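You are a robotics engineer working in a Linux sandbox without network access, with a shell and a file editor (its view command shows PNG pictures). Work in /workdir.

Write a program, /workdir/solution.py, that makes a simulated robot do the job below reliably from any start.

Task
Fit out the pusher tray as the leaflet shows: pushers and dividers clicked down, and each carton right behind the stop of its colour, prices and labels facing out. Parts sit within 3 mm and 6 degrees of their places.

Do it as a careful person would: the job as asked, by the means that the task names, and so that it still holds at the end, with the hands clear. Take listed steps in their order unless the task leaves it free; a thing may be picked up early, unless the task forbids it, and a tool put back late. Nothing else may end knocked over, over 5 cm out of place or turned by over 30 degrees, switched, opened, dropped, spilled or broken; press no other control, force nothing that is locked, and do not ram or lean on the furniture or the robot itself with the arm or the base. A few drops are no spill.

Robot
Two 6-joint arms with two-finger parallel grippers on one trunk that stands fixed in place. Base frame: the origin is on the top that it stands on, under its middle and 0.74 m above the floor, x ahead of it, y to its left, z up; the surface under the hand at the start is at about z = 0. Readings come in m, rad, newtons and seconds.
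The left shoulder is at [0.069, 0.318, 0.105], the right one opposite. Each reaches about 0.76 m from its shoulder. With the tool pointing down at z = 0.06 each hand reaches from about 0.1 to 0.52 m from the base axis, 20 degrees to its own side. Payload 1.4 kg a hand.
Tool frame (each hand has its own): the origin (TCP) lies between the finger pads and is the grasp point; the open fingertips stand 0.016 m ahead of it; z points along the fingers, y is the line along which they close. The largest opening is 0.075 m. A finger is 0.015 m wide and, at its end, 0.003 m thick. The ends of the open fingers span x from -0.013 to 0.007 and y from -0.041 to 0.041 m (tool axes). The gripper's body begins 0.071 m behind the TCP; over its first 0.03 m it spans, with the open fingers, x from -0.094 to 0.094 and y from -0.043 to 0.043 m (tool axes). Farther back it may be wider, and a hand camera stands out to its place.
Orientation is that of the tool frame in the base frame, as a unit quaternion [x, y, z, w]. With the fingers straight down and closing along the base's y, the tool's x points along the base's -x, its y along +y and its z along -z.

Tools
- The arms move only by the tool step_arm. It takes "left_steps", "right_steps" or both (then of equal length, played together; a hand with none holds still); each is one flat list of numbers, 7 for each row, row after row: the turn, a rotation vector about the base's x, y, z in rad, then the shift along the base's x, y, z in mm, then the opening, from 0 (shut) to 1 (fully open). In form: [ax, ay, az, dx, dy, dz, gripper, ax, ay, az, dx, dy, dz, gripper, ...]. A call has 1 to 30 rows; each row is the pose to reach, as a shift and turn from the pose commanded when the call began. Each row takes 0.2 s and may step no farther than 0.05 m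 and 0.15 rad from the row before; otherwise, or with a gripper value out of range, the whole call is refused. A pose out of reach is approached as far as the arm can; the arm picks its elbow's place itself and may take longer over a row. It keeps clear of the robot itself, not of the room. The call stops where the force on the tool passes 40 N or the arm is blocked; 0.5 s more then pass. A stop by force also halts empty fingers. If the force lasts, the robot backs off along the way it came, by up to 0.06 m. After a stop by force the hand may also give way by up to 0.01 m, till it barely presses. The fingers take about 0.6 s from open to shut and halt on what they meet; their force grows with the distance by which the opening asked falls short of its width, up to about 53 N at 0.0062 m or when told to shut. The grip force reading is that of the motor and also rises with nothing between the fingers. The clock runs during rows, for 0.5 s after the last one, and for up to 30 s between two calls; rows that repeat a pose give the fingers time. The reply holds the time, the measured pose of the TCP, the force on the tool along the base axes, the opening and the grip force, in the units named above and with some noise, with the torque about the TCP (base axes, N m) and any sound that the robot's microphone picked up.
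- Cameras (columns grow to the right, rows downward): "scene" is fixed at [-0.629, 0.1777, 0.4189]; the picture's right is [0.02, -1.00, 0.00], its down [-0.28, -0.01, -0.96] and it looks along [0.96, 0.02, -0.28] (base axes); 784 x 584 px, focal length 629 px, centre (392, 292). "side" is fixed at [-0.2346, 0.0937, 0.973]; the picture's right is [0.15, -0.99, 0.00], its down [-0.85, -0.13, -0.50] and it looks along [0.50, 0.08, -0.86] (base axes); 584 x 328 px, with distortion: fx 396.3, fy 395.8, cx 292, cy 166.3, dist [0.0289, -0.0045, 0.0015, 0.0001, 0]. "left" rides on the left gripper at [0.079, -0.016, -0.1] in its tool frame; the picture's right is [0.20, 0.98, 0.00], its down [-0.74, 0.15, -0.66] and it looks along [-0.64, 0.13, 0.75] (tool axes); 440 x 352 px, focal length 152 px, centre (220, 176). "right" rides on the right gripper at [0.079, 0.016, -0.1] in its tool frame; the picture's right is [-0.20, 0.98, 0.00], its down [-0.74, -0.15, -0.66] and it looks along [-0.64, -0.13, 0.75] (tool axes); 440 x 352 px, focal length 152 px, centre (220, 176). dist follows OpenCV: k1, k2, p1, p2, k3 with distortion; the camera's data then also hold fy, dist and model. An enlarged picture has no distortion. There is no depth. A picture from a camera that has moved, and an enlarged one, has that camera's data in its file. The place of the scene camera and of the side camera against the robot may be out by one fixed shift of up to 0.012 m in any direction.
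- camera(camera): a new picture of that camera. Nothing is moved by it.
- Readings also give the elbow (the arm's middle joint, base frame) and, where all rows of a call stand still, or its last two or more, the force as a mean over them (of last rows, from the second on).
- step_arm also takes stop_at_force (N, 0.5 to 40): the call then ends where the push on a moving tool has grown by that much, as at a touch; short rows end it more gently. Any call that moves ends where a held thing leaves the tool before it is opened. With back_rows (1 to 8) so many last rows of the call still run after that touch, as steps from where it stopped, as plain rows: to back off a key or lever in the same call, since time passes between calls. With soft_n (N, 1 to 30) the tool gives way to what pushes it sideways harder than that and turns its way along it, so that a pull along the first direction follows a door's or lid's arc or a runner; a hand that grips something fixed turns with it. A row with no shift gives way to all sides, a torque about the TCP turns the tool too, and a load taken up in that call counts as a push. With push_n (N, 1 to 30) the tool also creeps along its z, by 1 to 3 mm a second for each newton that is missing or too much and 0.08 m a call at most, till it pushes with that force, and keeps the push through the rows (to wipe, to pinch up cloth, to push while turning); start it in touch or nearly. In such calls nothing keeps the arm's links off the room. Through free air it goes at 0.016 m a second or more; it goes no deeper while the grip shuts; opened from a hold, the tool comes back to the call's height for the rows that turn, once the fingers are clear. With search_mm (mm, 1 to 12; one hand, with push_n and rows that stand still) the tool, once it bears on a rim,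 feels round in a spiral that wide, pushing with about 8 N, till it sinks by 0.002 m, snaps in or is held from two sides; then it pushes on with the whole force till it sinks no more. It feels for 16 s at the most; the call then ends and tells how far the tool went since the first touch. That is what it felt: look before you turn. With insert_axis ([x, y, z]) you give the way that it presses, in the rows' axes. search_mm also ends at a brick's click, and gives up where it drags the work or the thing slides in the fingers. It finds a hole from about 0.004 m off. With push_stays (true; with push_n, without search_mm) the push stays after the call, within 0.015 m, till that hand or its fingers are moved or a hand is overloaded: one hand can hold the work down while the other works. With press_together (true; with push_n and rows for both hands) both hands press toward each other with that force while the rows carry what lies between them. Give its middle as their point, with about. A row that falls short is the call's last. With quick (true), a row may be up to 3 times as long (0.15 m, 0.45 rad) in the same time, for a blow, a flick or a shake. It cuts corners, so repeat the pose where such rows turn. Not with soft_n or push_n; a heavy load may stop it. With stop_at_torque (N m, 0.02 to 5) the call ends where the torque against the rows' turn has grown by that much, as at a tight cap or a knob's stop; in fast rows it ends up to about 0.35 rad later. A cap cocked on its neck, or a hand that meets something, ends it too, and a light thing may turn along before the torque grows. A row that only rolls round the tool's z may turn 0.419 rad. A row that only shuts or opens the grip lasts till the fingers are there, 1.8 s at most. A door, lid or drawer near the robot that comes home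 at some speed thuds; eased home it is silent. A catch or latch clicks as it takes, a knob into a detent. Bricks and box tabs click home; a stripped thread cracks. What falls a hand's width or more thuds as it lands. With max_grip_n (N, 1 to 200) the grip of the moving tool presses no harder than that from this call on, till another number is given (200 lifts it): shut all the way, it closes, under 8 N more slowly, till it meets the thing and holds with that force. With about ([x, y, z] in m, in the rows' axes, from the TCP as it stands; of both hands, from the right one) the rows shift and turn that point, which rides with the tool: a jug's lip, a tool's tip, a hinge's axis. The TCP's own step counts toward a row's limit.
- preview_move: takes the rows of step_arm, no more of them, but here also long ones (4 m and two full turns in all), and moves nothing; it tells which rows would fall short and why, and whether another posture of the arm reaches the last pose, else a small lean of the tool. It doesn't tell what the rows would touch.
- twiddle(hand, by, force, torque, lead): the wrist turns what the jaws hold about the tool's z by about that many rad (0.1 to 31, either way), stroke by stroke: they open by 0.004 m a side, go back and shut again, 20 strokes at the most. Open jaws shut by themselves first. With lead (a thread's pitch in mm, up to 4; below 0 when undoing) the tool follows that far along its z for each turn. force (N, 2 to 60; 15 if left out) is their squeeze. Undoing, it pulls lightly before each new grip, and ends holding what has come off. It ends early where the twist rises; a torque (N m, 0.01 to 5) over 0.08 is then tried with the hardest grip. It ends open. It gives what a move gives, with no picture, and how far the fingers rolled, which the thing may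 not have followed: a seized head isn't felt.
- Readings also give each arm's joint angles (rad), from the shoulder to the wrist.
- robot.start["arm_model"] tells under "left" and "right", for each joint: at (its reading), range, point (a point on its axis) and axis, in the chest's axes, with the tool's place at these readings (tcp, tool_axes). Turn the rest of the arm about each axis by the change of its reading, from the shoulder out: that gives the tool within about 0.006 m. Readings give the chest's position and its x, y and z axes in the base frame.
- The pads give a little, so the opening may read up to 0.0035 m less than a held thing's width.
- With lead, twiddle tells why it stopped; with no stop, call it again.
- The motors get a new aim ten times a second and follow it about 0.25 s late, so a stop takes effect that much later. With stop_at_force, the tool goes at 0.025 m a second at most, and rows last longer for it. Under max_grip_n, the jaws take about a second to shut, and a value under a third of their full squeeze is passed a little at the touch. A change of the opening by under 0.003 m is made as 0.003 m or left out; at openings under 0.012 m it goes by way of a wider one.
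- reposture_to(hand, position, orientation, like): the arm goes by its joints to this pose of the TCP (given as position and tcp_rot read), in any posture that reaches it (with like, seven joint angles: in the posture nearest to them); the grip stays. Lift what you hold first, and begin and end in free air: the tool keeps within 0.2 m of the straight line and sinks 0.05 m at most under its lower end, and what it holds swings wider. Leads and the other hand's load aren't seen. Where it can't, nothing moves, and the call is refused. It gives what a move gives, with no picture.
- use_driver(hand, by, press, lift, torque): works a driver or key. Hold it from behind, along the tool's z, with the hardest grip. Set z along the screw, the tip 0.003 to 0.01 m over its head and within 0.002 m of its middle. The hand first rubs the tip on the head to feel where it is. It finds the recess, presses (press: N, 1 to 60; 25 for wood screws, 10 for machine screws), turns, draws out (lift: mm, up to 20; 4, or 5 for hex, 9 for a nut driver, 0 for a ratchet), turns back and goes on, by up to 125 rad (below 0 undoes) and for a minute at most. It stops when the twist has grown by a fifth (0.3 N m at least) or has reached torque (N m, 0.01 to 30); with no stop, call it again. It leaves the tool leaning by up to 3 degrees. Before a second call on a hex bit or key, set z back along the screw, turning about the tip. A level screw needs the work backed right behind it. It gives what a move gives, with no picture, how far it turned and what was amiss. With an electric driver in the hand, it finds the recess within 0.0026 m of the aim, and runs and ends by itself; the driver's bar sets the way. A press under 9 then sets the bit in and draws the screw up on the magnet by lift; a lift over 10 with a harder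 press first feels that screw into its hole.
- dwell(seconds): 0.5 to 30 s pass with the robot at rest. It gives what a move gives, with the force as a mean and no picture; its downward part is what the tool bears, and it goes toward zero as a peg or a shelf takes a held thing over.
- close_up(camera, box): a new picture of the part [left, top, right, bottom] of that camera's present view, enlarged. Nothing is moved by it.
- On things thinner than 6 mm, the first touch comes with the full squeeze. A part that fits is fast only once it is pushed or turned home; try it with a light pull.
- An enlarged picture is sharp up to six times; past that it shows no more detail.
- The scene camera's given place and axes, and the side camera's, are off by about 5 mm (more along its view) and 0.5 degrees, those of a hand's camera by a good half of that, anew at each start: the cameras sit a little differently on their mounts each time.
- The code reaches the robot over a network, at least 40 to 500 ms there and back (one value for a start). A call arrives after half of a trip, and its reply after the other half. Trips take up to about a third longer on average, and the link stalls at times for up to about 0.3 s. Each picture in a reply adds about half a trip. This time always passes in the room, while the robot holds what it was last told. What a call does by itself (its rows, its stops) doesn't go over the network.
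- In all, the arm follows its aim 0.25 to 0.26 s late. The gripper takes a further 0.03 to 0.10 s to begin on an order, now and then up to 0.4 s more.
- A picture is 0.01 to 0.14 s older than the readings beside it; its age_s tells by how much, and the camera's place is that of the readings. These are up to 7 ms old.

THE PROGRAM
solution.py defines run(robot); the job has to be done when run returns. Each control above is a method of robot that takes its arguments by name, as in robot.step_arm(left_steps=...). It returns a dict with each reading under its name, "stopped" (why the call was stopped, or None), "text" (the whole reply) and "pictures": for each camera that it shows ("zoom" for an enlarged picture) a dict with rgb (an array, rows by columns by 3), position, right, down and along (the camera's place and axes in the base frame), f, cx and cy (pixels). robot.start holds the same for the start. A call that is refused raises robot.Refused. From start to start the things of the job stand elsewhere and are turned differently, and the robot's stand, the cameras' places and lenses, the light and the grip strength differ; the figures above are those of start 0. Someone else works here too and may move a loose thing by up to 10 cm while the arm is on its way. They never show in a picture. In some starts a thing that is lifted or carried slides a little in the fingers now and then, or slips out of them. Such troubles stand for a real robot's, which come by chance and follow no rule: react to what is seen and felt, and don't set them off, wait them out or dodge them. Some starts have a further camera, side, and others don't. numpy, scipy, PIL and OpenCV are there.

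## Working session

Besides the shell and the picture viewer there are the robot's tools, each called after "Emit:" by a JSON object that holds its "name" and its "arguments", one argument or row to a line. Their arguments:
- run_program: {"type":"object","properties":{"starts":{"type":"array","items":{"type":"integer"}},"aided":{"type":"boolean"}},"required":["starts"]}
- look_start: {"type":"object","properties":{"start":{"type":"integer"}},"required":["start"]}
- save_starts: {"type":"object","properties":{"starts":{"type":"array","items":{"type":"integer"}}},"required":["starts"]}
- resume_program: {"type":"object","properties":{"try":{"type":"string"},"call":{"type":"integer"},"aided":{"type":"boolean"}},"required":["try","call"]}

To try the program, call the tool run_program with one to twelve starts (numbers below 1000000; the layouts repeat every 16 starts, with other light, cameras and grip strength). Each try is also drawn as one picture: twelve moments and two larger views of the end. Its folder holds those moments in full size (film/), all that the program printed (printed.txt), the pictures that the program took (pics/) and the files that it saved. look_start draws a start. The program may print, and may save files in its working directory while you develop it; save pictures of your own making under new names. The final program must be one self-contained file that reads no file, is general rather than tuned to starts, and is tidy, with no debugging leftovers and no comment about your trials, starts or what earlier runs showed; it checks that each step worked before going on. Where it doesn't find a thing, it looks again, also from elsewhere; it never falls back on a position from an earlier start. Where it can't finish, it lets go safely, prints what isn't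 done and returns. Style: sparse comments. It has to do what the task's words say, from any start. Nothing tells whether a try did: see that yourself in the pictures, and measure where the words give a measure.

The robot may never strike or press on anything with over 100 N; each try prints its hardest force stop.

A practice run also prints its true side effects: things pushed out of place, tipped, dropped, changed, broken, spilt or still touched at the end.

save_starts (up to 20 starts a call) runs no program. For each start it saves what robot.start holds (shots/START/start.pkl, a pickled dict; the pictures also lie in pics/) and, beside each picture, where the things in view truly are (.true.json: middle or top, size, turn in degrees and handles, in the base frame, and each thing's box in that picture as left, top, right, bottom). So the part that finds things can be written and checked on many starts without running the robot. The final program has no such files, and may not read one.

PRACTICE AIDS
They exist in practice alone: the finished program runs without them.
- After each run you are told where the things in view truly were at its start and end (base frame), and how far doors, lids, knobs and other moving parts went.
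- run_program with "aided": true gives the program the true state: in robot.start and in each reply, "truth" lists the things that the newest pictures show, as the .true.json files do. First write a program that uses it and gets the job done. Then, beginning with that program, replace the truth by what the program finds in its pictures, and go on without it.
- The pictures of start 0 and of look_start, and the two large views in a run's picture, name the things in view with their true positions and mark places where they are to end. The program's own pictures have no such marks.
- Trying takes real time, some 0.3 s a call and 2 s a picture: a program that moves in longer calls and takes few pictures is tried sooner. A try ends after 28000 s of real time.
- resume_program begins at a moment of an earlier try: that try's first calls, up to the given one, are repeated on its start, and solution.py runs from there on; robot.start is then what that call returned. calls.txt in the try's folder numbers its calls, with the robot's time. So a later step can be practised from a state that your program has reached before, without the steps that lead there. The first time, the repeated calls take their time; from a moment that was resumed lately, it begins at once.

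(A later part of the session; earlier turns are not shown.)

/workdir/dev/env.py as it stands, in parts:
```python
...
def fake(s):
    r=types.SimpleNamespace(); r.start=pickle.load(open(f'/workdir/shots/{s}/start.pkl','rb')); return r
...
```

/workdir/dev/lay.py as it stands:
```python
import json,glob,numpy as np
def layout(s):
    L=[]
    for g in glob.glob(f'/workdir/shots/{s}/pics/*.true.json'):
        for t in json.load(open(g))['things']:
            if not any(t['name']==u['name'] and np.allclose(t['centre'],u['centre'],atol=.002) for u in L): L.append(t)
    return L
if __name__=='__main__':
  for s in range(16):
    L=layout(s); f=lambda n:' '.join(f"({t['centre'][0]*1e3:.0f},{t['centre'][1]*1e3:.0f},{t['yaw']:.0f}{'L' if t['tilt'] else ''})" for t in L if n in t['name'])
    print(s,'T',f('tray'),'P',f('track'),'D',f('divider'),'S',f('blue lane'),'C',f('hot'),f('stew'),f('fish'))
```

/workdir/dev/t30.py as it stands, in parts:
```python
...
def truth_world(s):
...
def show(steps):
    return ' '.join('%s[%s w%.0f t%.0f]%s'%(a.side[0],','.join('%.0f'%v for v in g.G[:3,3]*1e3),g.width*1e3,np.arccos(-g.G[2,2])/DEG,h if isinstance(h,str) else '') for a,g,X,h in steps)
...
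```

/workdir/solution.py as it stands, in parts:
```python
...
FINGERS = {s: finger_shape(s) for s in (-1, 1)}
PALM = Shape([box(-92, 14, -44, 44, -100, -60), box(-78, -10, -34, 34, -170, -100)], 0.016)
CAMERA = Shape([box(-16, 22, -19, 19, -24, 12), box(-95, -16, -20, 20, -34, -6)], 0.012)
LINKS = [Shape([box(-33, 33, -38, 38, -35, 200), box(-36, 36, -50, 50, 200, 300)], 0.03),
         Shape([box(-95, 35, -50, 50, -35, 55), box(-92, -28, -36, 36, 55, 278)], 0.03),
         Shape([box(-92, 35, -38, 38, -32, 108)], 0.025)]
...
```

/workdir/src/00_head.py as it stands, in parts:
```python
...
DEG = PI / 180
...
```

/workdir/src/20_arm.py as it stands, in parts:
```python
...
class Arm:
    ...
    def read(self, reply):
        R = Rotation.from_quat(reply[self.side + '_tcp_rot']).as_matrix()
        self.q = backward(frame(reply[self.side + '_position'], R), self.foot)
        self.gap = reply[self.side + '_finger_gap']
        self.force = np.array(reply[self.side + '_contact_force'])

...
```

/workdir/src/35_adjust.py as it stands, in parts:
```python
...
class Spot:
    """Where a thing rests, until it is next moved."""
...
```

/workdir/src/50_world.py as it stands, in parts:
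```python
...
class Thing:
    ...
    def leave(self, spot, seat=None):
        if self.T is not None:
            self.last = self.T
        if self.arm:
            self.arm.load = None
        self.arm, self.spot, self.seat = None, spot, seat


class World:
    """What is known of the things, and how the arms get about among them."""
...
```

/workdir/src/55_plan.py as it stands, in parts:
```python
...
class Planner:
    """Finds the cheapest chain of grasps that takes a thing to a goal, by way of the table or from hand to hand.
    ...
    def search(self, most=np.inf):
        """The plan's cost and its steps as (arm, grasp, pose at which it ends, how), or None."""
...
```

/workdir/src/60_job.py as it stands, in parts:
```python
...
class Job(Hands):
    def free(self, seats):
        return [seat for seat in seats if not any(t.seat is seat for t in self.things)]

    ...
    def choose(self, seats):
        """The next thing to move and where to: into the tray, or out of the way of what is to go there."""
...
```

```bash
cd /workdir; cat src/60_job.py; cat dev/t30.py dev/t35.py dev/dbg.py dev/r0.py dev/b.sh
```

```text
# ---------------------------------------------------------------- handling the parts

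POKES = np.array([turn(z=yaw * DEG) @ turn(y=tilt * DEG) @ turn(z=roll * DEG) @ turn(x=PI) @ shift(0.002, 0, -0.016)
                  for yaw in range(0, 360, 30) for tilt in (0, 15, 30, 45) for roll in (0, 90, 180, 270)])


def nearby(T, step, heights=(0,)):
    return [shift(x, y, z) @ T for x, y in itertools.product((0, -step, step), repeat=2) for z in heights]


class Hands(Survey):
    """The single steps: pick up, put down, hand over, fit in and press home."""

    def look_at(self, arm, thing):
        shot = self.shoot(arm)
        shot.enlarge_on(place(thing.T, thing.shape.corners))
        return shot

    def confirm(self, thing, shot):
        """Where the shot has a resting thing, for the hand that took it."""
        fit = best_fit(shot.views(self.scene(thing)), thing.shape, nearby(thing.T, 5 * MM),
                       lambda S: belief(S, 0.006, 0.002, 0.012, 0.06), 5)
        log('   confirm', thing.name, '%.2f' % fit.score, round(fit.seen), offset(thing.T, fit.T) * U)  #D
        keep('confirm', shot, fit)  #D
        if fit.score < 0.4:
            thing.leave(None)
            raise Trouble(f'the {thing.name} is not where it was')
        if self.review([shot], [t for t in self.loose(thing.T[None, :3, 3], 0.15) if t is not thing]):
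            raise Trouble(f'something near the {thing.name} has moved')
        return fit

    def check_grip(self, thing, shot):
        """Fits a held thing, which may have slid between the pads."""
        arm, grasp = thing.arm, thing.grasp
        if not arm.holds(grasp):
            raise Trouble(f'the {thing.name} has slipped out')
        H, views = arm.tool(shot.q), shot.views(self.scene(thing))

        def prior(T):
            A = adjoint(inv(H) @ T)
            return T, A.T @ np.diag(np.array([0.003, 0.0015, 0.003, 0.012, 0.04, 0.012]) ** -2) @ A

        fit = Fit(views, thing.shape, H @ thing.grip, prior(H @ thing.grip), (3.5, 2.5, 2, 1.5, 1, 0.7))
        if fit.score < max(0.55, thing.match - 0.12):
            starts = [H @ shift(x * MM, 0, z * MM) @ turn(y=a * DEG) @ thing.grip
                      for x in (-7, 0, 7) for z in (-6, 0, 6, 12) for a in (-14, -7, 0, 7, 14)]
            fit = max(fit, best_fit(views, thing.shape, starts, prior, 5), key=lambda f: f.score + 0.08 * (f is fit))
        log('   grip', '%.2f' % fit.score, round(fit.seen), offset(inv(thing.grip), inv(fit.T) @ H) * U, 'gap %.1f' % (arm.gap * 1e3))  #D
        keep('grip', shot, fit)  #D
        thing.match, thing.grip = fit.score, inv(H) @ fit.T
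        thing.grasp = Grasp(inv(thing.grip), grasp.width, grasp.squeeze, 0.0)

    def shut(self, arm, grasp, thing):
        arm.send([arm.aim] * 4, 0.0, grasp.squeeze)
        log('   shut gap %.1f' % (arm.gap * 1e3), arm.force)  #D
        if not arm.holds(grasp):
            arm.part(grasp.opening)
            raise Trouble(f'the {arm.side} hand did not get hold of the {thing.name}')

    def withdraw(self, arm, opening):
        """Lets go and rises clear."""
        arm.part(opening)
        arm.creep(shift(z=0.03) @ arm.tool(), stride=0.003)

    def pick(self, thing, arm, grasp, skew):
        thing.banned.append((arm, grasp))
        opening = widened(grasp.opening, skew)
        self.descend(arm, shift(z=0.07) @ levelled(thing.T @ grasp.G, opening, skew)[0], opening)
        shot = self.look_at(arm, thing)
        fit = self.confirm(thing, shot)
        self.sightings.append(Sighting(shot, thing.spot, fit))
        X = fit.T @ grasp.G
        T = levelled(X, opening, skew)[0]
        arm.settle(shift(z=0.03) @ T, 2.5 * MM)
        arm.creep_to(T)
        self.shut(arm, grasp, thing)
        raised = (arm.tool() - X)[2, 3] * (not skew)
        thing.take(arm, grasp, inv(shift(z=raised) @ X) @ fit.T)
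        thing.banned, thing.match = [], 0.0
        arm.creep(shift(z=0.022) @ arm.tool(), stride=0.002)
        self.ascend(arm)
        self.check_grip(thing, self.shoot(arm))

    def put(self, thing, X):
        arm = thing.arm
        self.descend(arm, shift(z=0.05) @ X @ inv(thing.grip))
        self.check_grip(thing, self.shoot(arm))
        T = X @ inv(thing.grip)
        arm.settle(shift(z=0.02) @ T, 2.5 * MM)
        arm.creep_to(shift(z=0.004) @ T)
        arm.creep(shift(z=-0.004) @ T, arm.aim - arm.q)
        opening = thing.grasp.opening
        thing.leave(Spot(thing.kind.settled(thing.T)))
        self.withdraw(arm, opening)
        self.ascend(arm)

    def hand_over(self, thing, X, taker, grasp):
        giver = thing.arm
        self.park(taker)
        thing.banned.append((taker, grasp))
        self.travel(giver, giver.joints(X @ inv(thing.grip)))
        giver.settle(X @ inv(thing.grip), 3 * MM)
        self.check_grip(thing, self.shoot(giver))
        self.travel(taker, taker.joints(thing.T @ grasp.G @ shift(z=-0.07)), grasp.opening)
        shot = self.look_at(taker, thing)
        fit = best_fit(shot.views(self.scene(thing)), thing.shape, nearby(thing.T, 6 * MM, (-6 * MM, 0, 6 * MM)),
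                       lambda S: belief(S, 0.006, 0.006, 0.025, 0.025), 5)
        log('   offered', '%.2f' % fit.score, round(fit.seen), offset(thing.T, fit.T) * U)  #D
        keep('offered', shot, fit)  #D
        T = (fit.T if fit.score > 0.35 else thing.T) @ grasp.G
        taker.settle(T @ shift(z=-0.035), 2.5 * MM)
        taker.creep_to(T)
        self.shut(taker, grasp, thing)
        opening = thing.grasp.opening
        thing.take(taker, grasp, inv(grasp.G))
        thing.banned, thing.match = [], 0.0
        giver.part(opening)
        giver.creep(giver.tool() @ shift(z=-0.07), stride=0.004)
        self.check_grip(thing, self.shoot(taker))
        self.travel(giver, self.rest_posture(giver))

    def sight(self, arm, seat):
        """A shot of a seat, and the tray as fitted to it."""
        shot, T = self.shoot(arm), self.tray.T
        long = seat.kind.shape.radius > 0.08
        for P in place(inv(shot.C) @ T @ seat.at, [(0, -0.085, 0.01), (0, 0.085, 0.01)] if long else [(0, 0, 0.025)]):
            if shot.wide.shows(P, 10) and shot.wide.pixel(P)[1] < 0.68 * shot.wide.size[1]:
                shot.enlarge(shot.wide.pixel(P), shot.wide.size / (3 if long else 2.5))
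        if arm.load:
            self.check_grip(arm.load, shot)
        views = shot.views(self.scene(self.tray))
        fit = best_fit(views, TRAY, nearby(T, 3 * MM), lambda S: belief(S, 0.004, 0.003, 0.01, 0.01), 3.5)
        log('   tray', '%.2f' % fit.score, round(fit.seen), offset(T, fit.T) * U)  #D
        keep('tray', shot, fit)  #D
        if fit.score < 0.3:
            raise Trouble('the tray is not made out')
        return shot, fit

    def fit_in(self, thing, seat, X):
        arm, S = thing.arm, self.tray.T @ seat.at
        flip = inv(S) @ X

        def over(E):
            return arm.tool(seat.posture(arm, S, E, flip @ inv(thing.grip)))

        self.descend(arm, over(shift(z=0.02) @ seat.entry[0]))
        S = self.sight(arm, seat)[1].T @ seat.at
        for k, E in enumerate(seat.entry):
            if k:
                arm.creep_to(over(E))
            if k < 2:
                arm.settle(over(E))
                S = self.sight(arm, seat)[1].T @ seat.at
                if apart(over(E), arm.tool())[0] > 1.0 * MM:
                    arm.settle(over(E))
        arm.snapped = False
        for attempt in range(4):
            if self.push_in(arm, seat, over(np.eye(4))):
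                break
            arm.creep_to(over(seat.entry[-1]), 3 * MM)
            arm.settle(over(seat.entry[-1]))
            S = self.sight(arm, seat)[1].T @ seat.at
            arm.settle(over(seat.entry[-1]), 0.8 * MM)
        else:
            raise Trouble(f'the {thing.name} does not go in')
        opening = thing.grasp.parting
        thing.leave(self.tray.spot, seat)
        self.withdraw(arm, opening)
        arm.move(self.ladder(arm, arm.tool(arm.aim), arm.gap)[:3])
        if thing.kind is PUSHER_KIND and not arm.snapped:
            self.press(thing, arm)
        else:
            self.check_seat(thing, *self.sight(arm, seat))
            self.ascend(arm)

    def push_in(self, arm, seat, T):
        """Lowers the held part into its seat. False if it lands on a rim, or a divider fails to snap."""
        if not seat.push:
            arm.creep_to(shift(z=0.002) @ T, 1.0 * MM)
            arm.creep(shift(z=-0.003) @ T, arm.aim - arm.q)
            return True
        arm.creep_to(shift(z=seat.entry[-1][2, 3] - 0.007) @ T, 1.0 * MM)
        lead = arm.aim - arm.q
        for depth in np.arange(0.005, seat.push, 0.008):
            arm.creep(shift(z=-depth) @ T, lead)
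            log('   push', depth, (arm.tool() - T)[:3, 3] * 1e3, arm.force, arm.snapped)  #D
            if arm.snapped or np.linalg.norm(arm.force) > 30:
                break
            if (arm.tool() - T)[2, 3] > 0.005:
                return False
        return arm.snapped or seat.kind is not DIVIDER_KIND

    def check_seat(self, thing, shot, tray):
        S = tray.T @ thing.seat.at
        starts = [S @ shift(0, y, z) for y, z in ((0, 0), (0.005, 0), (0.01, 0), (-0.004, 0), (0, 0.005), (0, 0.01))]
        views = shot.views(self.scene(thing))
        seated = Fit(views, thing.shape, S, belief(S, 0.002, 0.001, 0.01, 0.02), (2.5, 2, 1.5, 1, 0.7))
        fit = best_fit(views, thing.shape, starts, lambda T: belief(T, 0.003, 0.002, 0.04, 0.04), 4)
        fit = fit if fit.score > seated.score + 0.1 else seated
        off, askew = apart(S @ frame(thing.shape.middle), fit.T @ frame(thing.shape.middle))
        log('   seated?', thing.name, '%.2f' % seated.score, '%.2f' % fit.score, round(fit.seen), offset(S, fit.T) * U)  #D
        keep('seated', shot, fit)  #D
        if fit.seen > 25 and (fit.score < 0.3 or off > 2.5 * MM or askew > 4.5 * DEG):
            thing.leave(Spot(self.tray.T @ inv(tray.T) @ fit.T) if fit.score > 0.45 else None)
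            raise Trouble(f'the {thing.name} does not sit right')
        self.sightings.append(Sighting(shot, self.tray.spot, tray))

    def press(self, thing, last):
        """Presses a pusher home with shut fingertips on its track."""
        point, options = shift(0, -0.012, 0.01), []
        for arm in self.arms:
            poses = [shift(z=z) @ thing.T @ point @ POKES for z in (0, 0.014, 0.04)]
            Q = np.array([arm.joints(T) for T in poses])
            cost = strain(arm, Q) + 2 * (arm is not last) + 0.3 * np.abs(Q[0] - arm.q).sum(1)
            for i in np.argsort(cost)[:25]:
                if self.space(arm, parked=True).clearance(Q[1:, i], 0.0).min() > 0.009:
                    options.append((cost[i], arm, POKES[i]))
        seat = thing.seat
        thing.leave(Spot(thing.T))
        if not options:
            raise Trouble('no fingertip gets to the pusher')
        _, arm, poke = min(options, key=lambda option: option[0])
        self.ascend(last)
        self.descend(arm, shift(z=0.045) @ thing.T @ point @ poke, 0.0)
        shot, tray = self.sight(arm, seat)
        thing.leave(self.tray.spot, seat)
        self.check_seat(thing, shot, tray)
        thing.leave(Spot(thing.T))
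        T, arm.snapped = tray.T @ seat.at @ point @ poke, False
        arm.settle(shift(z=0.02) @ T, 2.5 * MM)
        for depth in np.arange(0.016, 0.065, 0.006):
            arm.creep(shift(z=-depth) @ T, stride=0.003)
            log('   press', depth, (arm.tool() - T)[:3, 3] * 1e3, arm.force, arm.snapped)  #D
            if arm.snapped or np.linalg.norm(arm.force) > 33:
                break
        arm.creep(shift(z=0.03) @ T, stride=0.006)
        if arm.snapped:
            thing.leave(self.tray.spot, seat)
        self.ascend(arm)
        if not arm.snapped:
            raise Trouble('the pusher has not clicked')


# ---------------------------------------------------------------- the job

class Job(Hands):
    def free(self, seats):
        return [seat for seat in seats if not any(t.seat is seat for t in self.things)]

    def hindrance(self, thing, seat, seats):
        """How hard the seats of other kinds are to get at with this one filled."""
        spot, total = thing.spot, 0.0
        thing.spot, thing.seat = self.tray.spot, seat
        for other in seats:
            if other.kind is not thing.kind:
                later = next(t for t in self.things if t.kind is other.kind)
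                total += min(Planner(self, later, [other]).ends[1].min(), 30)
        thing.spot, thing.seat = spot, None
        return total

    def cheapest(self, seats, most=np.inf):
        """The cost of the best plan for one of the seats, its thing and the seats open to that."""
        best = most, None, None
        for thing in self.things:
            goals = [seat for seat in seats if seat.kind is thing.kind]
            if goals and thing.spot and not thing.seat:
                extra = self.hindrance(thing, goals[0], seats) / 2
                plan = Planner(self, thing, goals).search(best[0] - extra)
                if plan:
                    best = plan[0] + extra, thing, goals
        return best

    def choose(self, seats):
        """The next thing to move and where to: into the tray, or out of the way of what is to go there."""
        cost, *choice = self.cheapest(seats)
        wanted = [t for t in self.loose() if any(seat.kind is t.kind for seat in seats)]
        P = np.array([t.T[:3, 3] for t in wanted] + [(self.tray.T @ seat.at)[:3, 3] for seat in seats])
        for blocker in self.loose(P, 0.16) if cost > 8 else ():
            if blocker.kind in CARTON_KINDS.values() or blocker.kind is DIVIDER_KIND:
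                spot, blocker.spot = blocker.spot, None
                relieved = self.cheapest(seats, min(cost, 30) - 3.5)
                blocker.spot = spot
                if relieved[1]:
                    spots = self.free_spots(blocker, 400)
                    away = cdist(spots[:, :3, 3], np.vstack([P, self.tray.T[:3, 3]])).min(1) > 0.22
                    spots = spots[away][np.argsort(np.linalg.norm((spots[away] - spot.T)[:, :3, 3], axis=1))[:24]]
                    plan = len(spots) and Planner(self, blocker, list(spots)).search(cost - relieved[0])
                    if plan:
                        cost, choice = relieved[0] + max(plan[0], 3.5), (blocker, list(spots))
        if not choice[0]:
            for thing in wanted:
                thing.banned = []
            raise Trouble('no way was found to fit the next part')
        return choice

    def carry(self, thing, goals):
        for _ in range(8):
            plan = Planner(self, thing, goals).search()
            if not plan:
                raise Trouble(f'no way was found for the {thing.name}')
            _, ((arm, grasp, X, how), *rest), skew = plan
            log('STEP', thing.name, 'held' if thing.arm else thing.T[:3, 3] * 1e3, '%.1f' % plan[0], show(plan[1]), round(skew / DEG))  #D
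            if not thing.arm:
                self.pick(thing, arm, grasp, skew)
            elif isinstance(how, Seat):
                return self.fit_in(thing, how, X)
            elif rest and how == 'air':
                self.hand_over(thing, X, *rest[0][:2])
            else:
                self.put(thing, X)
                if not rest:
                    return
            checkpoint(self)  #D

    def recover(self):
        for arm in self.arms:
            if arm.load:
                arm.send([arm.aim] * 3, 0.0)
                if not arm.holds(arm.load.grasp):
                    arm.load.leave(None)
            self.ascend(arm)

    def advance(self, seats):
        held = [t for t in self.things if t.arm]
        if held:
            goals = [seat for seat in seats if seat.kind is held[0].kind]
            self.carry(held[0], goals or list(self.free_spots(held[0], 30)))
        else:
            self.seek()
            self.carry(*self.choose(seats))
            adjust(self.arms, self.sightings)

    def work(self):
        setbacks = 0
        while any(map(self.free, STAGES)) and setbacks < 20:
            checkpoint(self)  #D
            try:
                self.advance(next(filter(None, map(self.free, STAGES))))
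            except Trouble as trouble:
                print(f'Trying again: {trouble}.')
                log('TROUBLE', trouble); halt(self)  #D
                setbacks += 1
                self.recover()
        for arm in self.arms:
            self.park(arm)


exec(open('/workdir/dev/env.py').read())
def log(*a): pass
def truth_world(s):
    w=World(fake(s)); L=layout(s); rng=np.random.default_rng(s)
    w.tray.spot=Spot(tpose(next(t for t in L if 'tray' in t['name'])))
    for t in L:
        sh=shape_of(t['name'])
        if sh and sh is not TRAY:
            th=next(x for x in w.things if x.shape is sh and x.spot is None); T=tpose(t)
            if t['tilt']:
                R=th.kind.rests[[abs(R[2,0])>.9 for R in th.kind.rests].index(True)]
                R=turn(z=t['yaw']*DEG-yaw_of(R))@R; T=shift(*(np.array(t['centre'])-place(R,sh.middle))[:2])@R
            th.spot=Spot(T)
    w.holder.spot=Spot(w.things[8].T@shift(z=-.012))
    for c,x in (('red',.078),('green',-.078)):
        th=next(t for t in w.things if t.shape is STOPS[c])
        if th.spot is None: th.spot=Spot(w.holder.T@shift(x,0,.012))
    K={9:(-56,221,6),14:(2,221,3),3:(9,201,-3),0:(1,209,5)}.get(s); w.leaflet.spot=Spot(w.tray.T@flat(K[0]*MM,K[1]*MM,K[2]*DEG)@shift(y=.074) if K else pickle.load(open('/workdir/dev/leaflets.pkl','rb'))[s]); w.bounds=[(w.tray.T,WALL),(w.leaflet.T,LEAFLET_BULK)]; w.floor=0
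    P=np.vstack([place(T,sh.corners) for T,sh in w.scene(w.leaflet)+[(frame(a.foot),ARM_FOOT) for a in w.arms]]); w.table=ConvexHull(P[:,:2])
    for a in w.arms: a.q=a.aim=w.rest_posture(a)
    return w
def show(steps):
    return ' '.join('%s[%s w%.0f t%.0f]%s'%(a.side[0],','.join('%.0f'%v for v in g.G[:3,3]*1e3),g.width*1e3,np.arccos(-g.G[2,2])/DEG,h if isinstance(h,str) else '') for a,g,X,h in steps)
if __name__=='__main__':
  for s in map(int,sys.argv[1:]):
    w=truth_world(s); t0=time.time(); print('==',s,[t.name for t in w.things if t.T is None] or '',end='')
    for seats in stages():
        while seats:
            best=None
            for t in w.things:
                g=[x for x in seats if x.kind is t.kind]
                if g and t.seat is None and t.T is not None:
                    p=Planner(w,t,g).search(best[0] if best else np.inf)
                    if p: best=(*p,t)
            if not best: print('  STUCK',[x.kind.name for x in seats],end=';'); break
            c,steps,sk,t=best; print(' ',t.name[0]+t.name.split()[-1][0],'%.1f'%c,'skew%.0f'%(sk/DEG) if sk else '',show(steps) if c>2.5 else steps[0][0].side[0],end=';')
            t.leave(w.tray.spot,steps[-1][3]); seats.remove(steps[-1][3])
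    print(' %.0fs'%(time.time()-t0))
__name__='x'; src=open('/workdir/dev/t30.py').read().replace('w=World(fake(s))','w=Job(fake(s))'); exec(src)
for s in map(int,sys.argv[1:]):
    w=truth_world(s); t0=time.time(); print('==',s,end='')
    for seats in STAGES:
        while w.free(seats):
            try: t,g=w.choose(w.free(seats))
            except Trouble: print('  STUCK',[x.kind.name for x in w.free(seats)],end=';'); break
            c,steps,sk=Planner(w,t,g).search(); print(' ',t.name[0]+t.name.split()[-1][0],'%.1f'%c,'skew%.0f'%(sk/DEG) if sk else '',show(steps) if c>3 and len(steps)>1 or c>5 else steps[0][0].side[0],end=';')
            if isinstance(steps[-1][3],Seat): t.leave(w.tray.spot,steps[-1][3])
            else: t.leave(Spot(steps[-1][2])); print('MOVED',end='')
    print(' %.0fs'%(time.time()-t0),flush=True)
import pickle, time, os, json
np.set_printoptions(linewidth=200, suppress=True, precision=1)
U = np.array([1e3] * 3 + [1 / DEG] * 3)
T0 = time.time(); CALLS = [0]; TROUBLES = [0]; MAXTROUBLE = 99; STOP = [lambda job: False]
class Halt(Exception): pass
def log(*a):
    with open('log.txt', 'a') as f: print('%4d c%d' % (time.time() - T0, CALLS[0]), *a, file=f)
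def log_reply(arm, reply):
    extra = ' '.join(l for l in reply['text'].split('\n') if not l.startswith(('left', 'right', 'chest', 'clock')))
    if reply['stopped'] or extra.strip() or np.linalg.norm(arm.force) > 16: log('   reply', arm.side, arm.force, reply['stopped'], extra[:300])
def show(steps):
    return ' '.join('%s[%s w%.0f t%.0f]%s'%(a.side[0],','.join('%.0f'%v for v in g.G[:3,3]*1e3),g.width*1e3,np.arccos(-g.G[2,2])/DEG,h if isinstance(h,str) else '') for a,g,X,h in steps)
def keep(name, shot, fit):
    os.makedirs('fits', exist_ok=True); ims = []
    for p in shot.pictures:
        im = cv2.resize(p.rgb.clip(0, 255).astype('u1'), (550, 440), interpolation=cv2.INTER_CUBIC); k = 550 / p.size[0]
        for e in fit.edges:
            if e.pic is p:
                for u, d, w, sc in zip(e.found - e.miss[:, None] * e.normal, e.miss, e.clear, e.scale):
                    cv2.circle(im, tuple(np.round((u * k - .5) * 8).astype(int)), 9, (0, 255, 0) if abs(d) < np.hypot(.8, .00035 * sc) and w > 0 else (255, 0, 0), -1, cv2.LINE_AA, 3)
        ims.append(im)
    cv2.imwrite('fits/%04d_%s.jpg' % (CALLS[0], name), np.hstack(ims)[..., ::-1])
def halt(job):
    TROUBLES[0] += 1
    if TROUBLES[0] > MAXTROUBLE: raise Halt()
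class Counted:
    def __init__(s, r): s.r, s.start, s.Refused = r, r.start, r.Refused
    def __getattr__(s, n):
        def f(**k):
            CALLS[0] += 1; o = getattr(s.r, n)(**k)
            if n == 'camera' and o.get('truth'):
                with open('truth.jsonl', 'a') as g: print(json.dumps([CALLS[0], [{a: b for a, b in t.items() if a in ('name', 'centre', 'yaw', 'tilt')} for t in o['truth']]]), file=g)
            return o
        return f
def singles(robot):
    D = {k: v for k, v in globals().items() if isinstance(v, (type, Kind, Shape)) and getattr(v, '__module__', '') == Kind.__module__}
    for c in LANES: D.update({'sk' + c: STOP_KINDS[c], 'ck' + c: CARTON_KINDS[c], 's' + c: STOPS[c], 'c' + c: CARTONS[c]})
    for i, st in enumerate(STAGES):
        for j, s in enumerate(st): D['seat%d%d' % (i, j)] = s
    D['robot'] = robot; return D
def dump(obj, robot, f):
    ids = {id(v): k for k, v in singles(robot).items()}
    class P(pickle.Pickler):
        def persistent_id(s, o): return 'none' if isinstance(o, Picture) else ids.get(id(o))
    P(open(f, 'wb')).dump(obj)
def undump(f, robot):
    D = {**singles(robot), 'none': None}
    class Q(pickle.Unpickler):
        def persistent_load(s, k): return D[k]
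    return Q(open(f, 'rb')).load()
def checkpoint(job):
    os.makedirs('ck', exist_ok=True); L, job.lookouts = job.lookouts, None
    dump(job, job.robot, 'ck/%d.pkl' % CALLS[0]); job.lookouts = L; log('CK')
    if STOP[0](job): raise Halt()
def restore(robot, run, call):
    import glob
    job = undump(glob.glob('/workdir/runs/%s_*/ck/%d.pkl' % (run, call))[0], robot); job.lookouts = {a: lookouts(a) for a in job.arms}; CALLS[0] = call; return job
def run(robot):
    robot = Counted(robot)
    try:
        job = restore(robot, *RESUME) if RESUME else Job(robot)
        if not RESUME: job.survey(); log('missing', [t.name for t in job.missing()])
        job.work()
        print('left:', [s.kind.name for st in STAGES for s in job.free(st)])
    except Halt: print('halted')
#!/bin/bash
# usage: b.sh "python settings"
cd /workdir; (cat src/*.py dev/dbg.py; echo "RESUME = None"; echo "$1"; cat dev/r0.py) > solution.py; python3 -c "import ast;ast.parse(open('solution.py').read())" && python3 -m pyflakes solution.py 2>/dev/null | grep -i "undefined" ; wc -l solution.py
```

```bash
cd /workdir; cat src/52_survey.py src/45_shot.py; cat dev/env.py
```

```text
# ---------------------------------------------------------------- finding the things

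def best_fit(views, shape, starts, prior, reach):
    """The best of several fits in the first view, refined in all; prior gives the belief for each start."""
    T = max((Fit(views[:1], shape, S, prior(S), np.geomspace(reach, 1, 5), 9) for S in starts), key=lambda fit: fit.score).T
    return Fit(views, shape, T, prior(T), (2.5, 2, 1.5, 1, 0.7))


class Survey(World):
    """Finds the things and keeps track of them with the hand cameras."""

    def __init__(self, robot):
        super().__init__(robot)
        self.lookouts = {arm: lookouts(arm) for arm in self.arms}
        self.sightings = []

    def shoot(self, arm):
        return Shot(arm, self.other(arm), self.robot.camera(camera=arm.side)['pictures'][arm.side])

    def outlook(self, arm, P, need, earlier):
        """The free posture, unlike the earlier ones, that best shows the points; and how well it shows each."""
        Q, space = self.lookouts[arm], self.space(arm)
        C = arm.camera(Q)
        worth = sharpness(C, P)
        bias = np.exp(-0.06 * np.abs(Q - arm.q) @ (2, 1, 1, 1, 1, 0.5))
        for q in earlier:
            bias *= 1 - np.exp(-np.sum((C - arm.camera(q))[:, :3, 3] ** 2, 1) / 0.16 ** 2 - np.sum((Q - q) ** 2, 1) / 1.6 ** 2)
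        gain, best = bias * (worth @ need), (0, None, None)
        for i in np.argsort(-gain)[:200]:
            if gain[i] > 1.1 * best[0] and space.clearance(Q[i, None], arm.gap)[0] > 0.022:
                to = P - C[i, :3, 3]
                depth = cast(space.obstacles + arm.body(Q[i], arm.gap), C[i, :3, 3], unit(to))[0]
                shown = worth[i] * (depth > np.linalg.norm(to, axis=1) - 0.025)
                if bias[i] * (shown @ need) > best[0]:
                    best = bias[i] * (shown @ need), Q[i], shown
        return best[1:]

    def tour(self, arm, P, most, enough=0.0, earlier=()):
        """Yields shots of the points from several sides, until they have been seen well enough."""
        self.park(self.other(arm))
        self.ascend(arm)
        need, earlier = np.ones(len(P)), list(earlier)
        for _ in range(most):
            q, shown = self.outlook(arm, P, need / need.mean(), earlier)
            if q is None or need.mean() < enough:
                return
            earlier.append(q)
            try:
                self.travel(arm, q, None if arm.load else OPEN)
            except NoWay:
                continue
            need *= 1 - 0.6 * shown
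            yield self.shoot(arm)

    def scan(self, P, most):
        """Shots of a part of the table, each arm taking the points nearer to it."""
        far, shots = cdist(P, [arm.foot for arm in self.arms]), []
        for k in (1, 0):
            mine = (far.argmin(1) == k) & (far.min(1) > 0.1)
            for shot in self.tour(self.arms[k], P[mine], most, 0.1) if mine.sum() > 2 else ():
                for u in (0.25, 0.75):
                    shot.enlarge(shot.wide.size * (u, 0.25), shot.wide.size / 2)
                shots.append(shot)
        return shots

    def inspect(self, P, count, earlier=()):
        """Close shots of one thing."""
        shots = []
        for arm in sorted(self.arms, key=lambda arm: np.linalg.norm(arm.foot - P.mean(0)) + bool(arm.load)):
            for shot in self.tour(arm, P, count - len(shots), earlier=[s.q for s in earlier if s.arm is arm]):
                shot.enlarge_on(P)
                shots.append(shot)
            if len(shots) == count:
                break
        return shots

    def rise(self):
        for arm in self.arms:
            T = arm.tool()
            lifted = arm.joints(frame((*T[:2, 3], max(T[2, 3], 0.165)), T[:3, :3]))
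            lifted[3] = min(lifted[3], 1.5)
            arm.move([lifted, np.array([arm.q[0], -0.62, 1.95, 1.42, PI / 2, 0])])

    def lock_on(self, shot, T, spread):
        """Fits the tray in a shot whose camera may be turned by that much."""
        C, grid = shot.C, np.arange(-3, 4) * 2 * DEG
        starts = [C @ turn(a, b) @ inv(C) @ T for a in grid for b in grid if np.hypot(a, b) < spread + DEG]
        return best_fit(shot.views([]), TRAY, starts, lambda S: belief(S, 0.02, 0.01, 0.05, 0.05), 7)

    def tray_in(self, shot):
        area = np.mgrid[-0.1:0.7:0.05, -0.5:0.7:0.05].reshape(2, -1).T
        guesses = Evidence([shot], [], area).guesses(TRAY_KIND, 6)
        fits = [Fit(shot.views([])[:1], TRAY, S, belief(S, 0.03, 0.02, 0.08, 0.1), (16, 11, 8, 5, 3, 2, 1), 10)
                for T in guesses for S in (T @ turn(z=k * PI / 2) for k in range(4))]
        fits = [self.lock_on(shot, fit.T, 2 * DEG) for fit in sorted(fits, key=lambda fit: -fit.score)[:4]]
        return [fit for fit in fits if fit.seen > 70]

    def find_tray(self):
        fits = []
        for arm, heading in itertools.product(self.arms, (0, -0.8, -0.4, 0.6, -1.3)):
            self.travel(arm, np.array([heading * np.sign(arm.foot[1]), -0.3, 1.75, 1.43, PI / 2, 0]))
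            fits += self.tray_in(self.shoot(arm))
            best = max(fits, key=lambda fit: fit.score, default=None)
            log('tray?', arm.side, heading, best and (round(best.score, 2), round(best.seen), best.T[:3, 3] * 1e3))  #D
            if best and best.score > (0.6 if heading == 0 else 0.5):
                self.tray.spot = Spot(TRAY_KIND.settled(best.T))
                return arm
        raise Trouble('the tray was not found')

    def calibrate(self, arm):
        good, P = 0, place(self.tray.T, [(x, y, 0.022) for x in (-0.1, 0, 0.1) for y in (-0.09, 0.085)])
        for shot in self.tour(arm, P, 14):
            shot.enlarge_on(place(self.tray.T, TRAY.corners * 1.1))
            fit = self.lock_on(shot, self.tray.T, (6, 6, 4, 2, 2, 2)[good] * DEG)
            log('tray', arm.side, round(fit.score, 2), round(fit.seen), offset(self.tray.T, fit.T) * U)  #D
            if fit.score > 0.4 and fit.seen > 100:
                good += 1
                self.sightings.append(Sighting(shot, self.tray.spot, fit))
                adjust(self.arms, self.sightings)
                self.bounds = [(self.tray.T, WALL), (self.tray.T, LEAFLET_ZONE)]
            if good == 6:
                return
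        if good < 3:
            raise Trouble(f'the {arm.side} camera does not make out the tray')

    def adopt(self, thing, match):
        self.sightings = [s for s in self.sightings if s.spot is not thing.spot]
        thing.leave(Spot(match.T))
        self.sightings += [Sighting(shot, thing.spot, fit) for shot, fit in match.fits.items()
                           if fit.score > 0.4 and thing is not self.leaflet]

    def vacant(self, kind, T):
        P = place(T, kind.shape.points)
        return all((t.shape.distance(place(inv(t.T), P)) < (3 * MM if t.kind is kind else -2 * MM)).mean() < 0.3
                   for t in self.things if t.T is not None)

    def best_match(self, kind, evidence, shots, count):
        if kind is LEAFLET_KIND:
            guesses = evidence.guesses(kind, 10, yaw_of(self.tray.T) + np.arange(-20, 21, 2.5) * DEG)
        else:
            guesses = evidence.guesses(kind, count)
        if kind in STOP_KINDS.values() and self.holder.spot:
            pockets = [self.holder.T @ shift(x, 0, 0.012) for x in POCKETS]
            guesses.insert(0, max(pockets, key=lambda T: evidence.support(kind, T)))
        best = None
        for T in guesses:
            match = Match(kind, T, shots, self.scene(), 14 if kind is LEAFLET_KIND else 8)
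            if self.vacant(kind, match.T) and (best is None or match.score > best.score):
                best = match
                if best.score > 0.64:
                    break
        return best and max(best, Match(kind, best.T, shots, self.scene(), 4), key=lambda match: match.score)

    def missing(self):
        return [t for t in self.things if t.T is None]

    def find(self, shots, P):
        """Searches the shots for the missing things, round the points. What is doubtful gets a closer look."""
        sought = self.missing()
        for attempt in range(4):
            if not self.missing() or not shots:
                break
            evidence, failed = Evidence(shots, self.scene() + self.bounds[:1], P), set()
            for thing in self.missing():
                match = thing.kind not in failed and self.best_match(thing.kind, evidence, shots, 12 + 10 * attempt)
                sure = 0.3 if thing is self.leaflet else 0.55
                if match and attempt and 0.2 < match.score < sure:
                    closer = self.inspect(place(match.T, thing.shape.corners), 2)
                    match = Match(thing.kind, match.T, closer or shots, self.scene())
                    shots, sure = shots + closer, min(sure, 0.45)
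                log('find', attempt, thing.name, match and ('%.2f' % match.score, round(match.seen), match.T[:3, 3] * 1e3, match.T[2, :3]))  #D
                if match and match.score > sure:
                    self.adopt(thing, match)
                    evidence.explain(match.T, thing.shape)
                else:
                    failed.add(thing.kind)
        adjust(self.arms, self.sightings)
        for thing in sought:
            if thing.spot:
                self.refine(thing, shots)
        adjust(self.arms, self.sightings)

    def refine(self, thing, shots):
        """Fits a found thing once more, and tells its front from its back."""
        closer, others = [], self.scene(thing)
        for _ in range(4):
            T = Match(thing.kind, thing.T, shots + closer, others, 4).T
            flip, margin = facing(thing.kind, T, shots + closer, others) if thing.kind.marks else (np.eye(4), 9)
            log('refine', thing.name, offset(thing.T, T) * U, round(margin, 1))  #D
            if margin > 3.5:
                break
            closer += self.inspect(place(T, thing.shape.corners), 2, closer)
        self.adopt(thing, Match(thing.kind, T @ flip, shots + closer, others, 3))

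    def area(self):
        """Points over the part of the table that the things may stand on."""
        grid = np.mgrid[-0.46:0.55:0.05, -0.27:0.36:0.05, 0.03:0.04].reshape(3, -1).T
        return place(self.bounds[0][0], grid)

    def unhidden(self, P):
        T, shape = self.bounds[1]
        return P[shape.distance(place(inv(T), P)) > -0.03]

    def survey(self):
        self.rise()
        first = self.find_tray()
        self.bounds = [(self.tray.T, WALL), (self.tray.T, LEAFLET_ZONE)]
        for arm in (first, self.other(first)):
            self.calibrate(arm)
        self.find(self.scan(self.unhidden(self.area()), 12), self.area())
        if self.leaflet.spot:
            self.bounds[1] = self.leaflet.T, LEAFLET_BULK
        known = self.scene(self.leaflet) + [(frame(arm.foot), ARM_FOOT) for arm in self.arms]
        self.table = ConvexHull(np.vstack([place(T, shape.corners)[:, :2] for T, shape in known]))
        self.floor = 0.0

    def review(self, shots, things):
        """Forgets those of the things that the shots should show and don't. Tells whether there were any."""
        gone = []
        for thing in things:
            match = Match(thing.kind, thing.T, shots, self.scene(thing), 6, 2)
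            log('   review', thing.name, '%.2f' % match.score, round(match.seen), '%.1f' % (1e3 * thing.kind.distance(thing.T, match.T)))  #D
            if match.seen > 40 and (match.score < 0.25 or match.score > 0.5 and thing.kind.distance(thing.T, match.T) > 0.014):
                gone.append(thing)
        for thing in gone:
            thing.leave(None)
        return bool(gone)

    def loose(self, P=None, reach=0.0):
        """The things that rest outside the tray; all, or those near the points."""
        return [t for t in self.things[2:] if t.spot and not t.seat
                and (P is None or t.shape.distance(place(inv(t.T), P)).min() < reach)]

    def seek(self):
        """Looks for the missing things round where they last were, then farther and farther."""
        for reach in (0.13, 0.26, 2.0):
            lost = [t for t in self.missing() if t is not self.leaflet]
            if not lost:
                return
            P = self.area()
            if all(t.last is not None for t in lost):
                P = P[cdist(P[:, :2], [place(t.last, t.shape.middle)[:2] for t in lost]).min(1) < reach]
            shots = self.scan(self.unhidden(P), 3 + len(P) // 25) if len(P) else []
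            if shots:
                self.review(shots, self.loose(P, 0.03))
                self.find(shots, P)


# ---------------------------------------------------------------- looking

class Shot:
    """The pictures that a hand camera took from one place."""

    def __init__(self, arm, other, data):
        self.arm, self.q = arm, backward(camera_pose(data) @ inv(arm.mount), arm.foot)
        self.postures = [(arm, self.q, arm.gap), (other, other.q, other.gap)]
        self.effect = effect(lambda trim: arm.camera(self.q, trim), arm.trim)
        arm.tables.append(table_colour(data['rgb']))
        self.wide = Picture(data, np.median(arm.tables[:30], axis=0))
        self.pictures = [self.wide]

    @property
    def C(self):
        return self.arm.camera(self.q)

    def robot(self):
        return MAST + [piece for arm, q, gap in self.postures
                       for piece in arm.body(q, gap) + [(frame(arm.foot), ARM_FOOT)]]

    def views(self, others):
        C, others = self.C, others + self.robot()
        return [(pic, C, others) for pic in self.pictures]

    def detail(self, P, scene):
        """For each point the picture that shows it best, its place there and the pixels to a metre (0 if hidden)."""
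        C = self.C
        X = place(inv(C), P)
        far = np.linalg.norm(X, axis=1)
        f = np.array([pic.f * pic.shows(X) for pic in self.pictures])
        best, fine = f.argmax(0), f.max(0) / far
        i = np.flatnonzero(fine)
        fine[i] *= cast(scene + self.robot(), C[:3, 3], unit(P[i] - C[:3, 3]))[0] > far[i] - 4 * MM
        return best, np.array([pic.pixel(X) for pic in self.pictures])[best, np.arange(len(P))], fine

    def enlarge(self, middle, size):
        corner = np.clip(middle - size / 2, 0, self.wide.size - size)
        reply = self.arm.robot.close_up(camera=self.arm.side, box=np.r_[corner, corner + size].astype(int).tolist())
        self.pictures.append(Picture(reply['pictures']['zoom'], self.wide.table))

    def enlarge_on(self, P):
        X = place(inv(self.C), P)
        uv = self.wide.pixel(X[self.wide.shows(X)])
        if len(uv):
            share = max(((np.ptp(uv, axis=0) + 30) / self.wide.size).max(), 0.25)
            if share < 0.75:
                self.enlarge((uv.min(0) + uv.max(0)) / 2, share * self.wide.size)


def lookouts(arm):
    """Postures with the camera looking down from above all that stands on the table."""
    Q = np.random.default_rng(0).uniform((-2.4, -0.9, 0.7, 0.7, 1.0, -1.9), (2.7, 0.9, 2.4, 1.45, 2.14, 1.9), (9000, 6))
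    hand = arm.hand(arm.tool(Q), OPEN)
    return Q[(lowest(hand) > 0.13) & (hand[0][0][:, 2, 2] < -0.55)]


def sharpness(C, P):
    """How well cameras at C would show the points, from 0 to 1, if nothing stood between."""
    X = carried(inv(C), P)
    far = np.linalg.norm(X, axis=-1)
    u, v = X[..., 0] / X[..., 2], X[..., 1] / X[..., 2]
    inside = (X[..., 2] > 0) & (np.abs(u) < 1.25) & (v > -1.05) & (v < -0.12)
    steep = (C[..., 2, 3:] - P[:, 2]) / far
    return inside * np.minimum(1, 0.3 / far) ** 2 * ((steep - 0.35) / 0.3).clip(0, 1)


import glob,os,sys,types
exec(''.join(open(f).read() for f in sorted(glob.glob('/workdir/src/*.py'))))
exec(open('/workdir/dev/util.py').read()); exec(open('/workdir/dev/lay.py').read().split("if __name__")[0])
U=np.array([1e3]*3+[1/DEG]*3)
def log(*a): print(*a)
def log_reply(*a): pass
def fake(s):
    r=types.SimpleNamespace(); r.start=pickle.load(open(f'/workdir/shots/{s}/start.pkl','rb')); return r
def wire(im,pic,C,scene,k=1,col=(255,0,255)):
    for T,sh in scene:
        M=inv(C)@T
        for e in sh.edges:
            X=place(M,e[:6].reshape(2,3))
            if (X[:,2]>.02).all():
                a,b=np.round((pic.pixel(X)*k-.5)*8).astype(int); cv2.line(im,tuple(a),tuple(b),col,1,cv2.LINE_AA,3)
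    return im
def tpose(t):
    T=flat(*t['centre'][:2],t['yaw']*DEG,t['foot_top_z'][0])
    return T@shift(y=.004) if 'tray' in t['name'] else T
RUNS={int(d.split('start')[1]):d for d in sorted(glob.glob('/workdir/runs/01[56]_start*'))}
def shape_of(n):
    for k,s in(('tray',TRAY),('track',PUSHER),('divider',DIVIDER),('red lane',STOPS['red']),('green lane',STOPS['green']),('blue lane',STOPS['blue']),('hot',CARTONS['red']),('stew',CARTONS['green']),('fish',CARTONS['blue'])):
        if k in n: return s
def world(s,trim=True):
    D=pickle.load(open(RUNS[s]+'/data.pkl','rb')); r=fake(s%16); w=World(r); side={a.side:a for a in w.arms}
    for a,t in zip(w.arms,D['trim']):
        a.trim=t*trim; a.mount=None
    for d in D['shots']:
        (k,q,g),(k2,q2,g2)=d['postures']; a,b=side[k],side[k2]
        a.mount=inv(frame(a.foot)@forward(q)[3])@camera_pose(d['raw'][0])
    for d in D['shots']:
        (k,q,g),(k2,q2,g2)=d['postures']; a,b=side[k],side[k2]; a.q,a.gap,b.q,b.gap=q,g,q2,g2
        sh=Shot(a,b,d['raw'][0]); sh.pictures+=[Picture(z,sh.wide.table) for z in d['raw'][1:]]; w.shots.append(sh)
    L=layout(s%16); w.trayT=D['tray']; w.fix=D['tray']@inv(tpose(next(t for t in L if 'tray' in t['name'])))
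    w.truth=[(t['name'],w.fix@tpose(t),shape_of(t['name']),t['tilt']) for t in L if shape_of(t['name'])]
    w.truth.append(('holder',next(T for n,T,_,_ in w.truth if 'blue lane' in n)@shift(z=-.012),HOLDER,0))
    return w
```

```bash
cd /workdir; cat > dev/t36.py <<'E'
__name__='x'; src=open('/workdir/dev/t30.py').read().replace('w=World(fake(s))','w=Job(fake(s))'); exec(src)
import cProfile,pstats,signal
s=int(sys.argv[1]); w=truth_world(s); t0=time.time()
def go():
    for seats in STAGES:
        while w.free(seats):
            try: t,g=w.choose(w.free(seats))
            except Trouble: print('  STUCK',[x.kind.name for x in w.free(seats)]); break
            c,steps,sk=Planner(w,t,g).search(); print('%.0fs'%(time.time()-t0),t.name,'%.1f'%c,'skew%.0f'%(sk/DEG) if sk else '',show(steps),flush=True)
            if isinstance(steps[-1][3],Seat): t.leave(w.tray.spot,steps[-1][3])
            else: t.leave(Spot(steps[-1][2])); print('MOVED')
def h(*a): raise KeyboardInterrupt
signal.signal(signal.SIGALRM,h); signal.alarm(int(sys.argv[2]))
pr=cProfile.Profile()
try: pr.runcall(go)
except KeyboardInterrupt: pass
pstats.Stats(pr).sort_stats('cumtime').print_stats(22)
E
OMP_NUM_THREADS=1 python3 dev/t36.py 15 200 2>&1 | cut -c1-170
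```

```text
0s pusher 1.2  l[0,63,28 w25 t15]
0s pusher 0.9  l[0,65,28 w25 t0]
3s pusher 3.9  r[0,65,28 w25 t0]table l[0,65,28 w25 t0]
5s divider 1.0  l[0,-27,42 w3 t15]
7s divider 1.0  l[0,-27,42 w3 t15]
8s divider 2.1  l[0,-25,42 w3 t0]
8s divider 3.9  l[0,-25,42 w3 t0]
10s red stop 1.4  l[13,0,42 w4 t0]
         12740377 function calls (12740366 primitive calls) in 200.001 seconds

   Ordered by: cumulative time
   List reduced from 224 to 22 due to restriction <22>

   ncalls  tottime  percall  cumtime  percall filename:lineno(function)
       10    0.010    0.001  376.305   37.631 <string>:1949(cheapest)
        9    0.001    0.000  206.718   22.969 <string>:1961(choose)
       30    0.147    0.005  198.499    6.617 <string>:1646(search)
     1349    0.677    0.001  191.343    0.142 <string>:1658(offer)
    14621   42.126    0.003  182.172    0.012 <string>:725(room)
     1349    0.103    0.000  171.206    0.127 <string>:1615(fellows)
   813582  102.380    0.000  102.380    0.000 {method 'reduce' of 'numpy.ufunc' objects}
   332963    0.187    0.000   90.531    0.000 {method 'max' of 'numpy.ndarray' objects}
188058/188057   10.961    0.000   22.407    0.000 <string>:155(distance)
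   141074   22.217    0.000   22.287    0.000 <string>:63(carried)
   414615    0.179    0.000   12.267    0.000 {method 'min' of 'numpy.ndarray' objects}
     4036    0.086    0.000   12.139    0.003 <string>:764(clearance)
     5922    2.059    0.000   12.022    0.002 <string>:1564(in_air)
     1227    0.050    0.000   11.477    0.009 <string>:1629(works)
    21884    0.321    0.000    9.059    0.000 <string>:360(joints)
        5    0.016    0.003    8.217    1.643 <string>:1602(stations)
      460    0.012    0.000    6.441    0.014 <string>:1549(tightness)
     5916    0.026    0.000    5.299    0.001 <string>:1624(posture)
       39    0.002    0.000    5.298    0.136 <string>:1589(ends)
```

```bash
cd /workdir; cat src/10_solids.py; cat > dev/t37.py <<'E'
exec(open('/workdir/dev/env.py').read())
for k in [PUSHER_KIND,DIVIDER_KIND,*STOP_KINDS.values(),*CARTON_KINDS.values()]: print(k.name,len(k.grasps),len(k.shape.points))
print([len(s.points) for s in (FINGERS[1],PALM,CAMERA,*LINKS)])
E
python3 dev/t37.py
```

```text
# ---------------------------------------------------------------- shapes

TABLE = (205, 185, 135)
RAIL, BLACK, GREY, DARK, PALE = (175, 175, 168), (50, 48, 45), (140, 142, 137), (95, 96, 92), (215, 208, 185)
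WOOD, PAPER = (175, 115, 55), (245, 232, 205)
PAINT = {'red': (205, 45, 30), 'green': (35, 135, 50), 'blue': (40, 90, 165)}


class Solid:
    """A convex piece (corners in mm) with rounded edges and a colour."""

    def __init__(self, corners, bevel=0.0, rgb=BLACK):
        self.corners = np.array(corners, float) * MM
        self.bevel, self.rgb = bevel * MM, rgb
        planes = ConvexHull(self.corners).equations
        self.planes = planes[np.unique(np.round(planes * (1, 1, 1, 100), 3) + 0.0, axis=0, return_index=True)[1]]

    def edges(self):
        """Rows of: both ends (on the rounding's axis), both faces' normals, radius."""
        on = np.abs(self.corners @ self.planes[:, :3].T + self.planes[:, 3]) < 1e-6
        for i, j in itertools.combinations(range(len(self.planes)), 2):
            ends = self.corners[on[:, i] & on[:, j]]
            if len(ends) < 2 or np.linalg.norm(ends[0] - ends[-1]) < 1.5 * MM:
                continue
            m, n = self.planes[i, :3], self.planes[j, :3]
            sink = self.bevel * (m + n) / (1 + m @ n)
            trim = self.bevel * unit(ends[-1] - ends[0])
            if m @ n < 0.7:
                yield np.r_[ends[0] - sink + trim, ends[-1] - sink - trim, m, n, self.bevel]


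def box(x0, x1, y0, y1, z0, z1, bevel=0.0, rgb=BLACK):
    return Solid(list(itertools.product((x0, x1), (y0, y1), (z0, z1))), bevel, rgb)


def prism(radius, z0, z1):
    return Solid([(radius * np.cos(a), radius * np.sin(a), z) for a in np.arange(8) * PI / 4 for z in (z0, z1)])


class Shape:
    def __init__(self, solids, grain=0.01):
        self.solids, self.grain = solids, grain
        most = max(len(s.planes) for s in solids)
        self.planes = np.array([np.resize(s.planes, (most, 4)) for s in solids], np.float32)
        self.rgb = np.array([s.rgb for s in solids], float)
        self.edges = np.array([e for s in solids for e in s.edges()])
        self.corners = np.vstack([s.corners for s in solids])
        self.middle = (self.corners.min(0) + self.corners.max(0)) / 2
        self.radius = np.linalg.norm(self.corners - self.middle, axis=1).max()

    def distance(self, P):
        """How far points are from the shape (a lower bound outside, negative inside)."""
        d = np.asarray(P, np.float32) @ self.planes[..., :3].transpose(1, 2, 0) + self.planes[..., 3].T[:, None]
        return d.max(0).min(1)

    def skin(self, step):
        """Points all over the surface."""
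        points = []
        for s in self.solids:
            for tri in s.corners[ConvexHull(s.corners).simplices]:
                n = int(np.ceil(np.linalg.norm(tri - tri[[1, 2, 0]], axis=1).max() / step * 1.5))
                w = np.array([(i, j, n - i - j) for i in range(n + 1) for j in range(n + 1 - i)]) / n
                points.append(w @ tri)
        P = np.vstack([self.corners] + points)
        P = P[self.distance(P) > -0.3 * MM]
        return P[np.unique(np.round(P / step), axis=0, return_index=True)[1]]

    @cached_property
    def points(self):
        return self.skin(self.grain)


pusher 163 169
divider 176 182
red stop 528 25
green stop 528 35
blue stop 508 35
red carton 310 197
green carton 304 281
blue carton 304 274
[339, 227, 180, 119, 139, 132]
```

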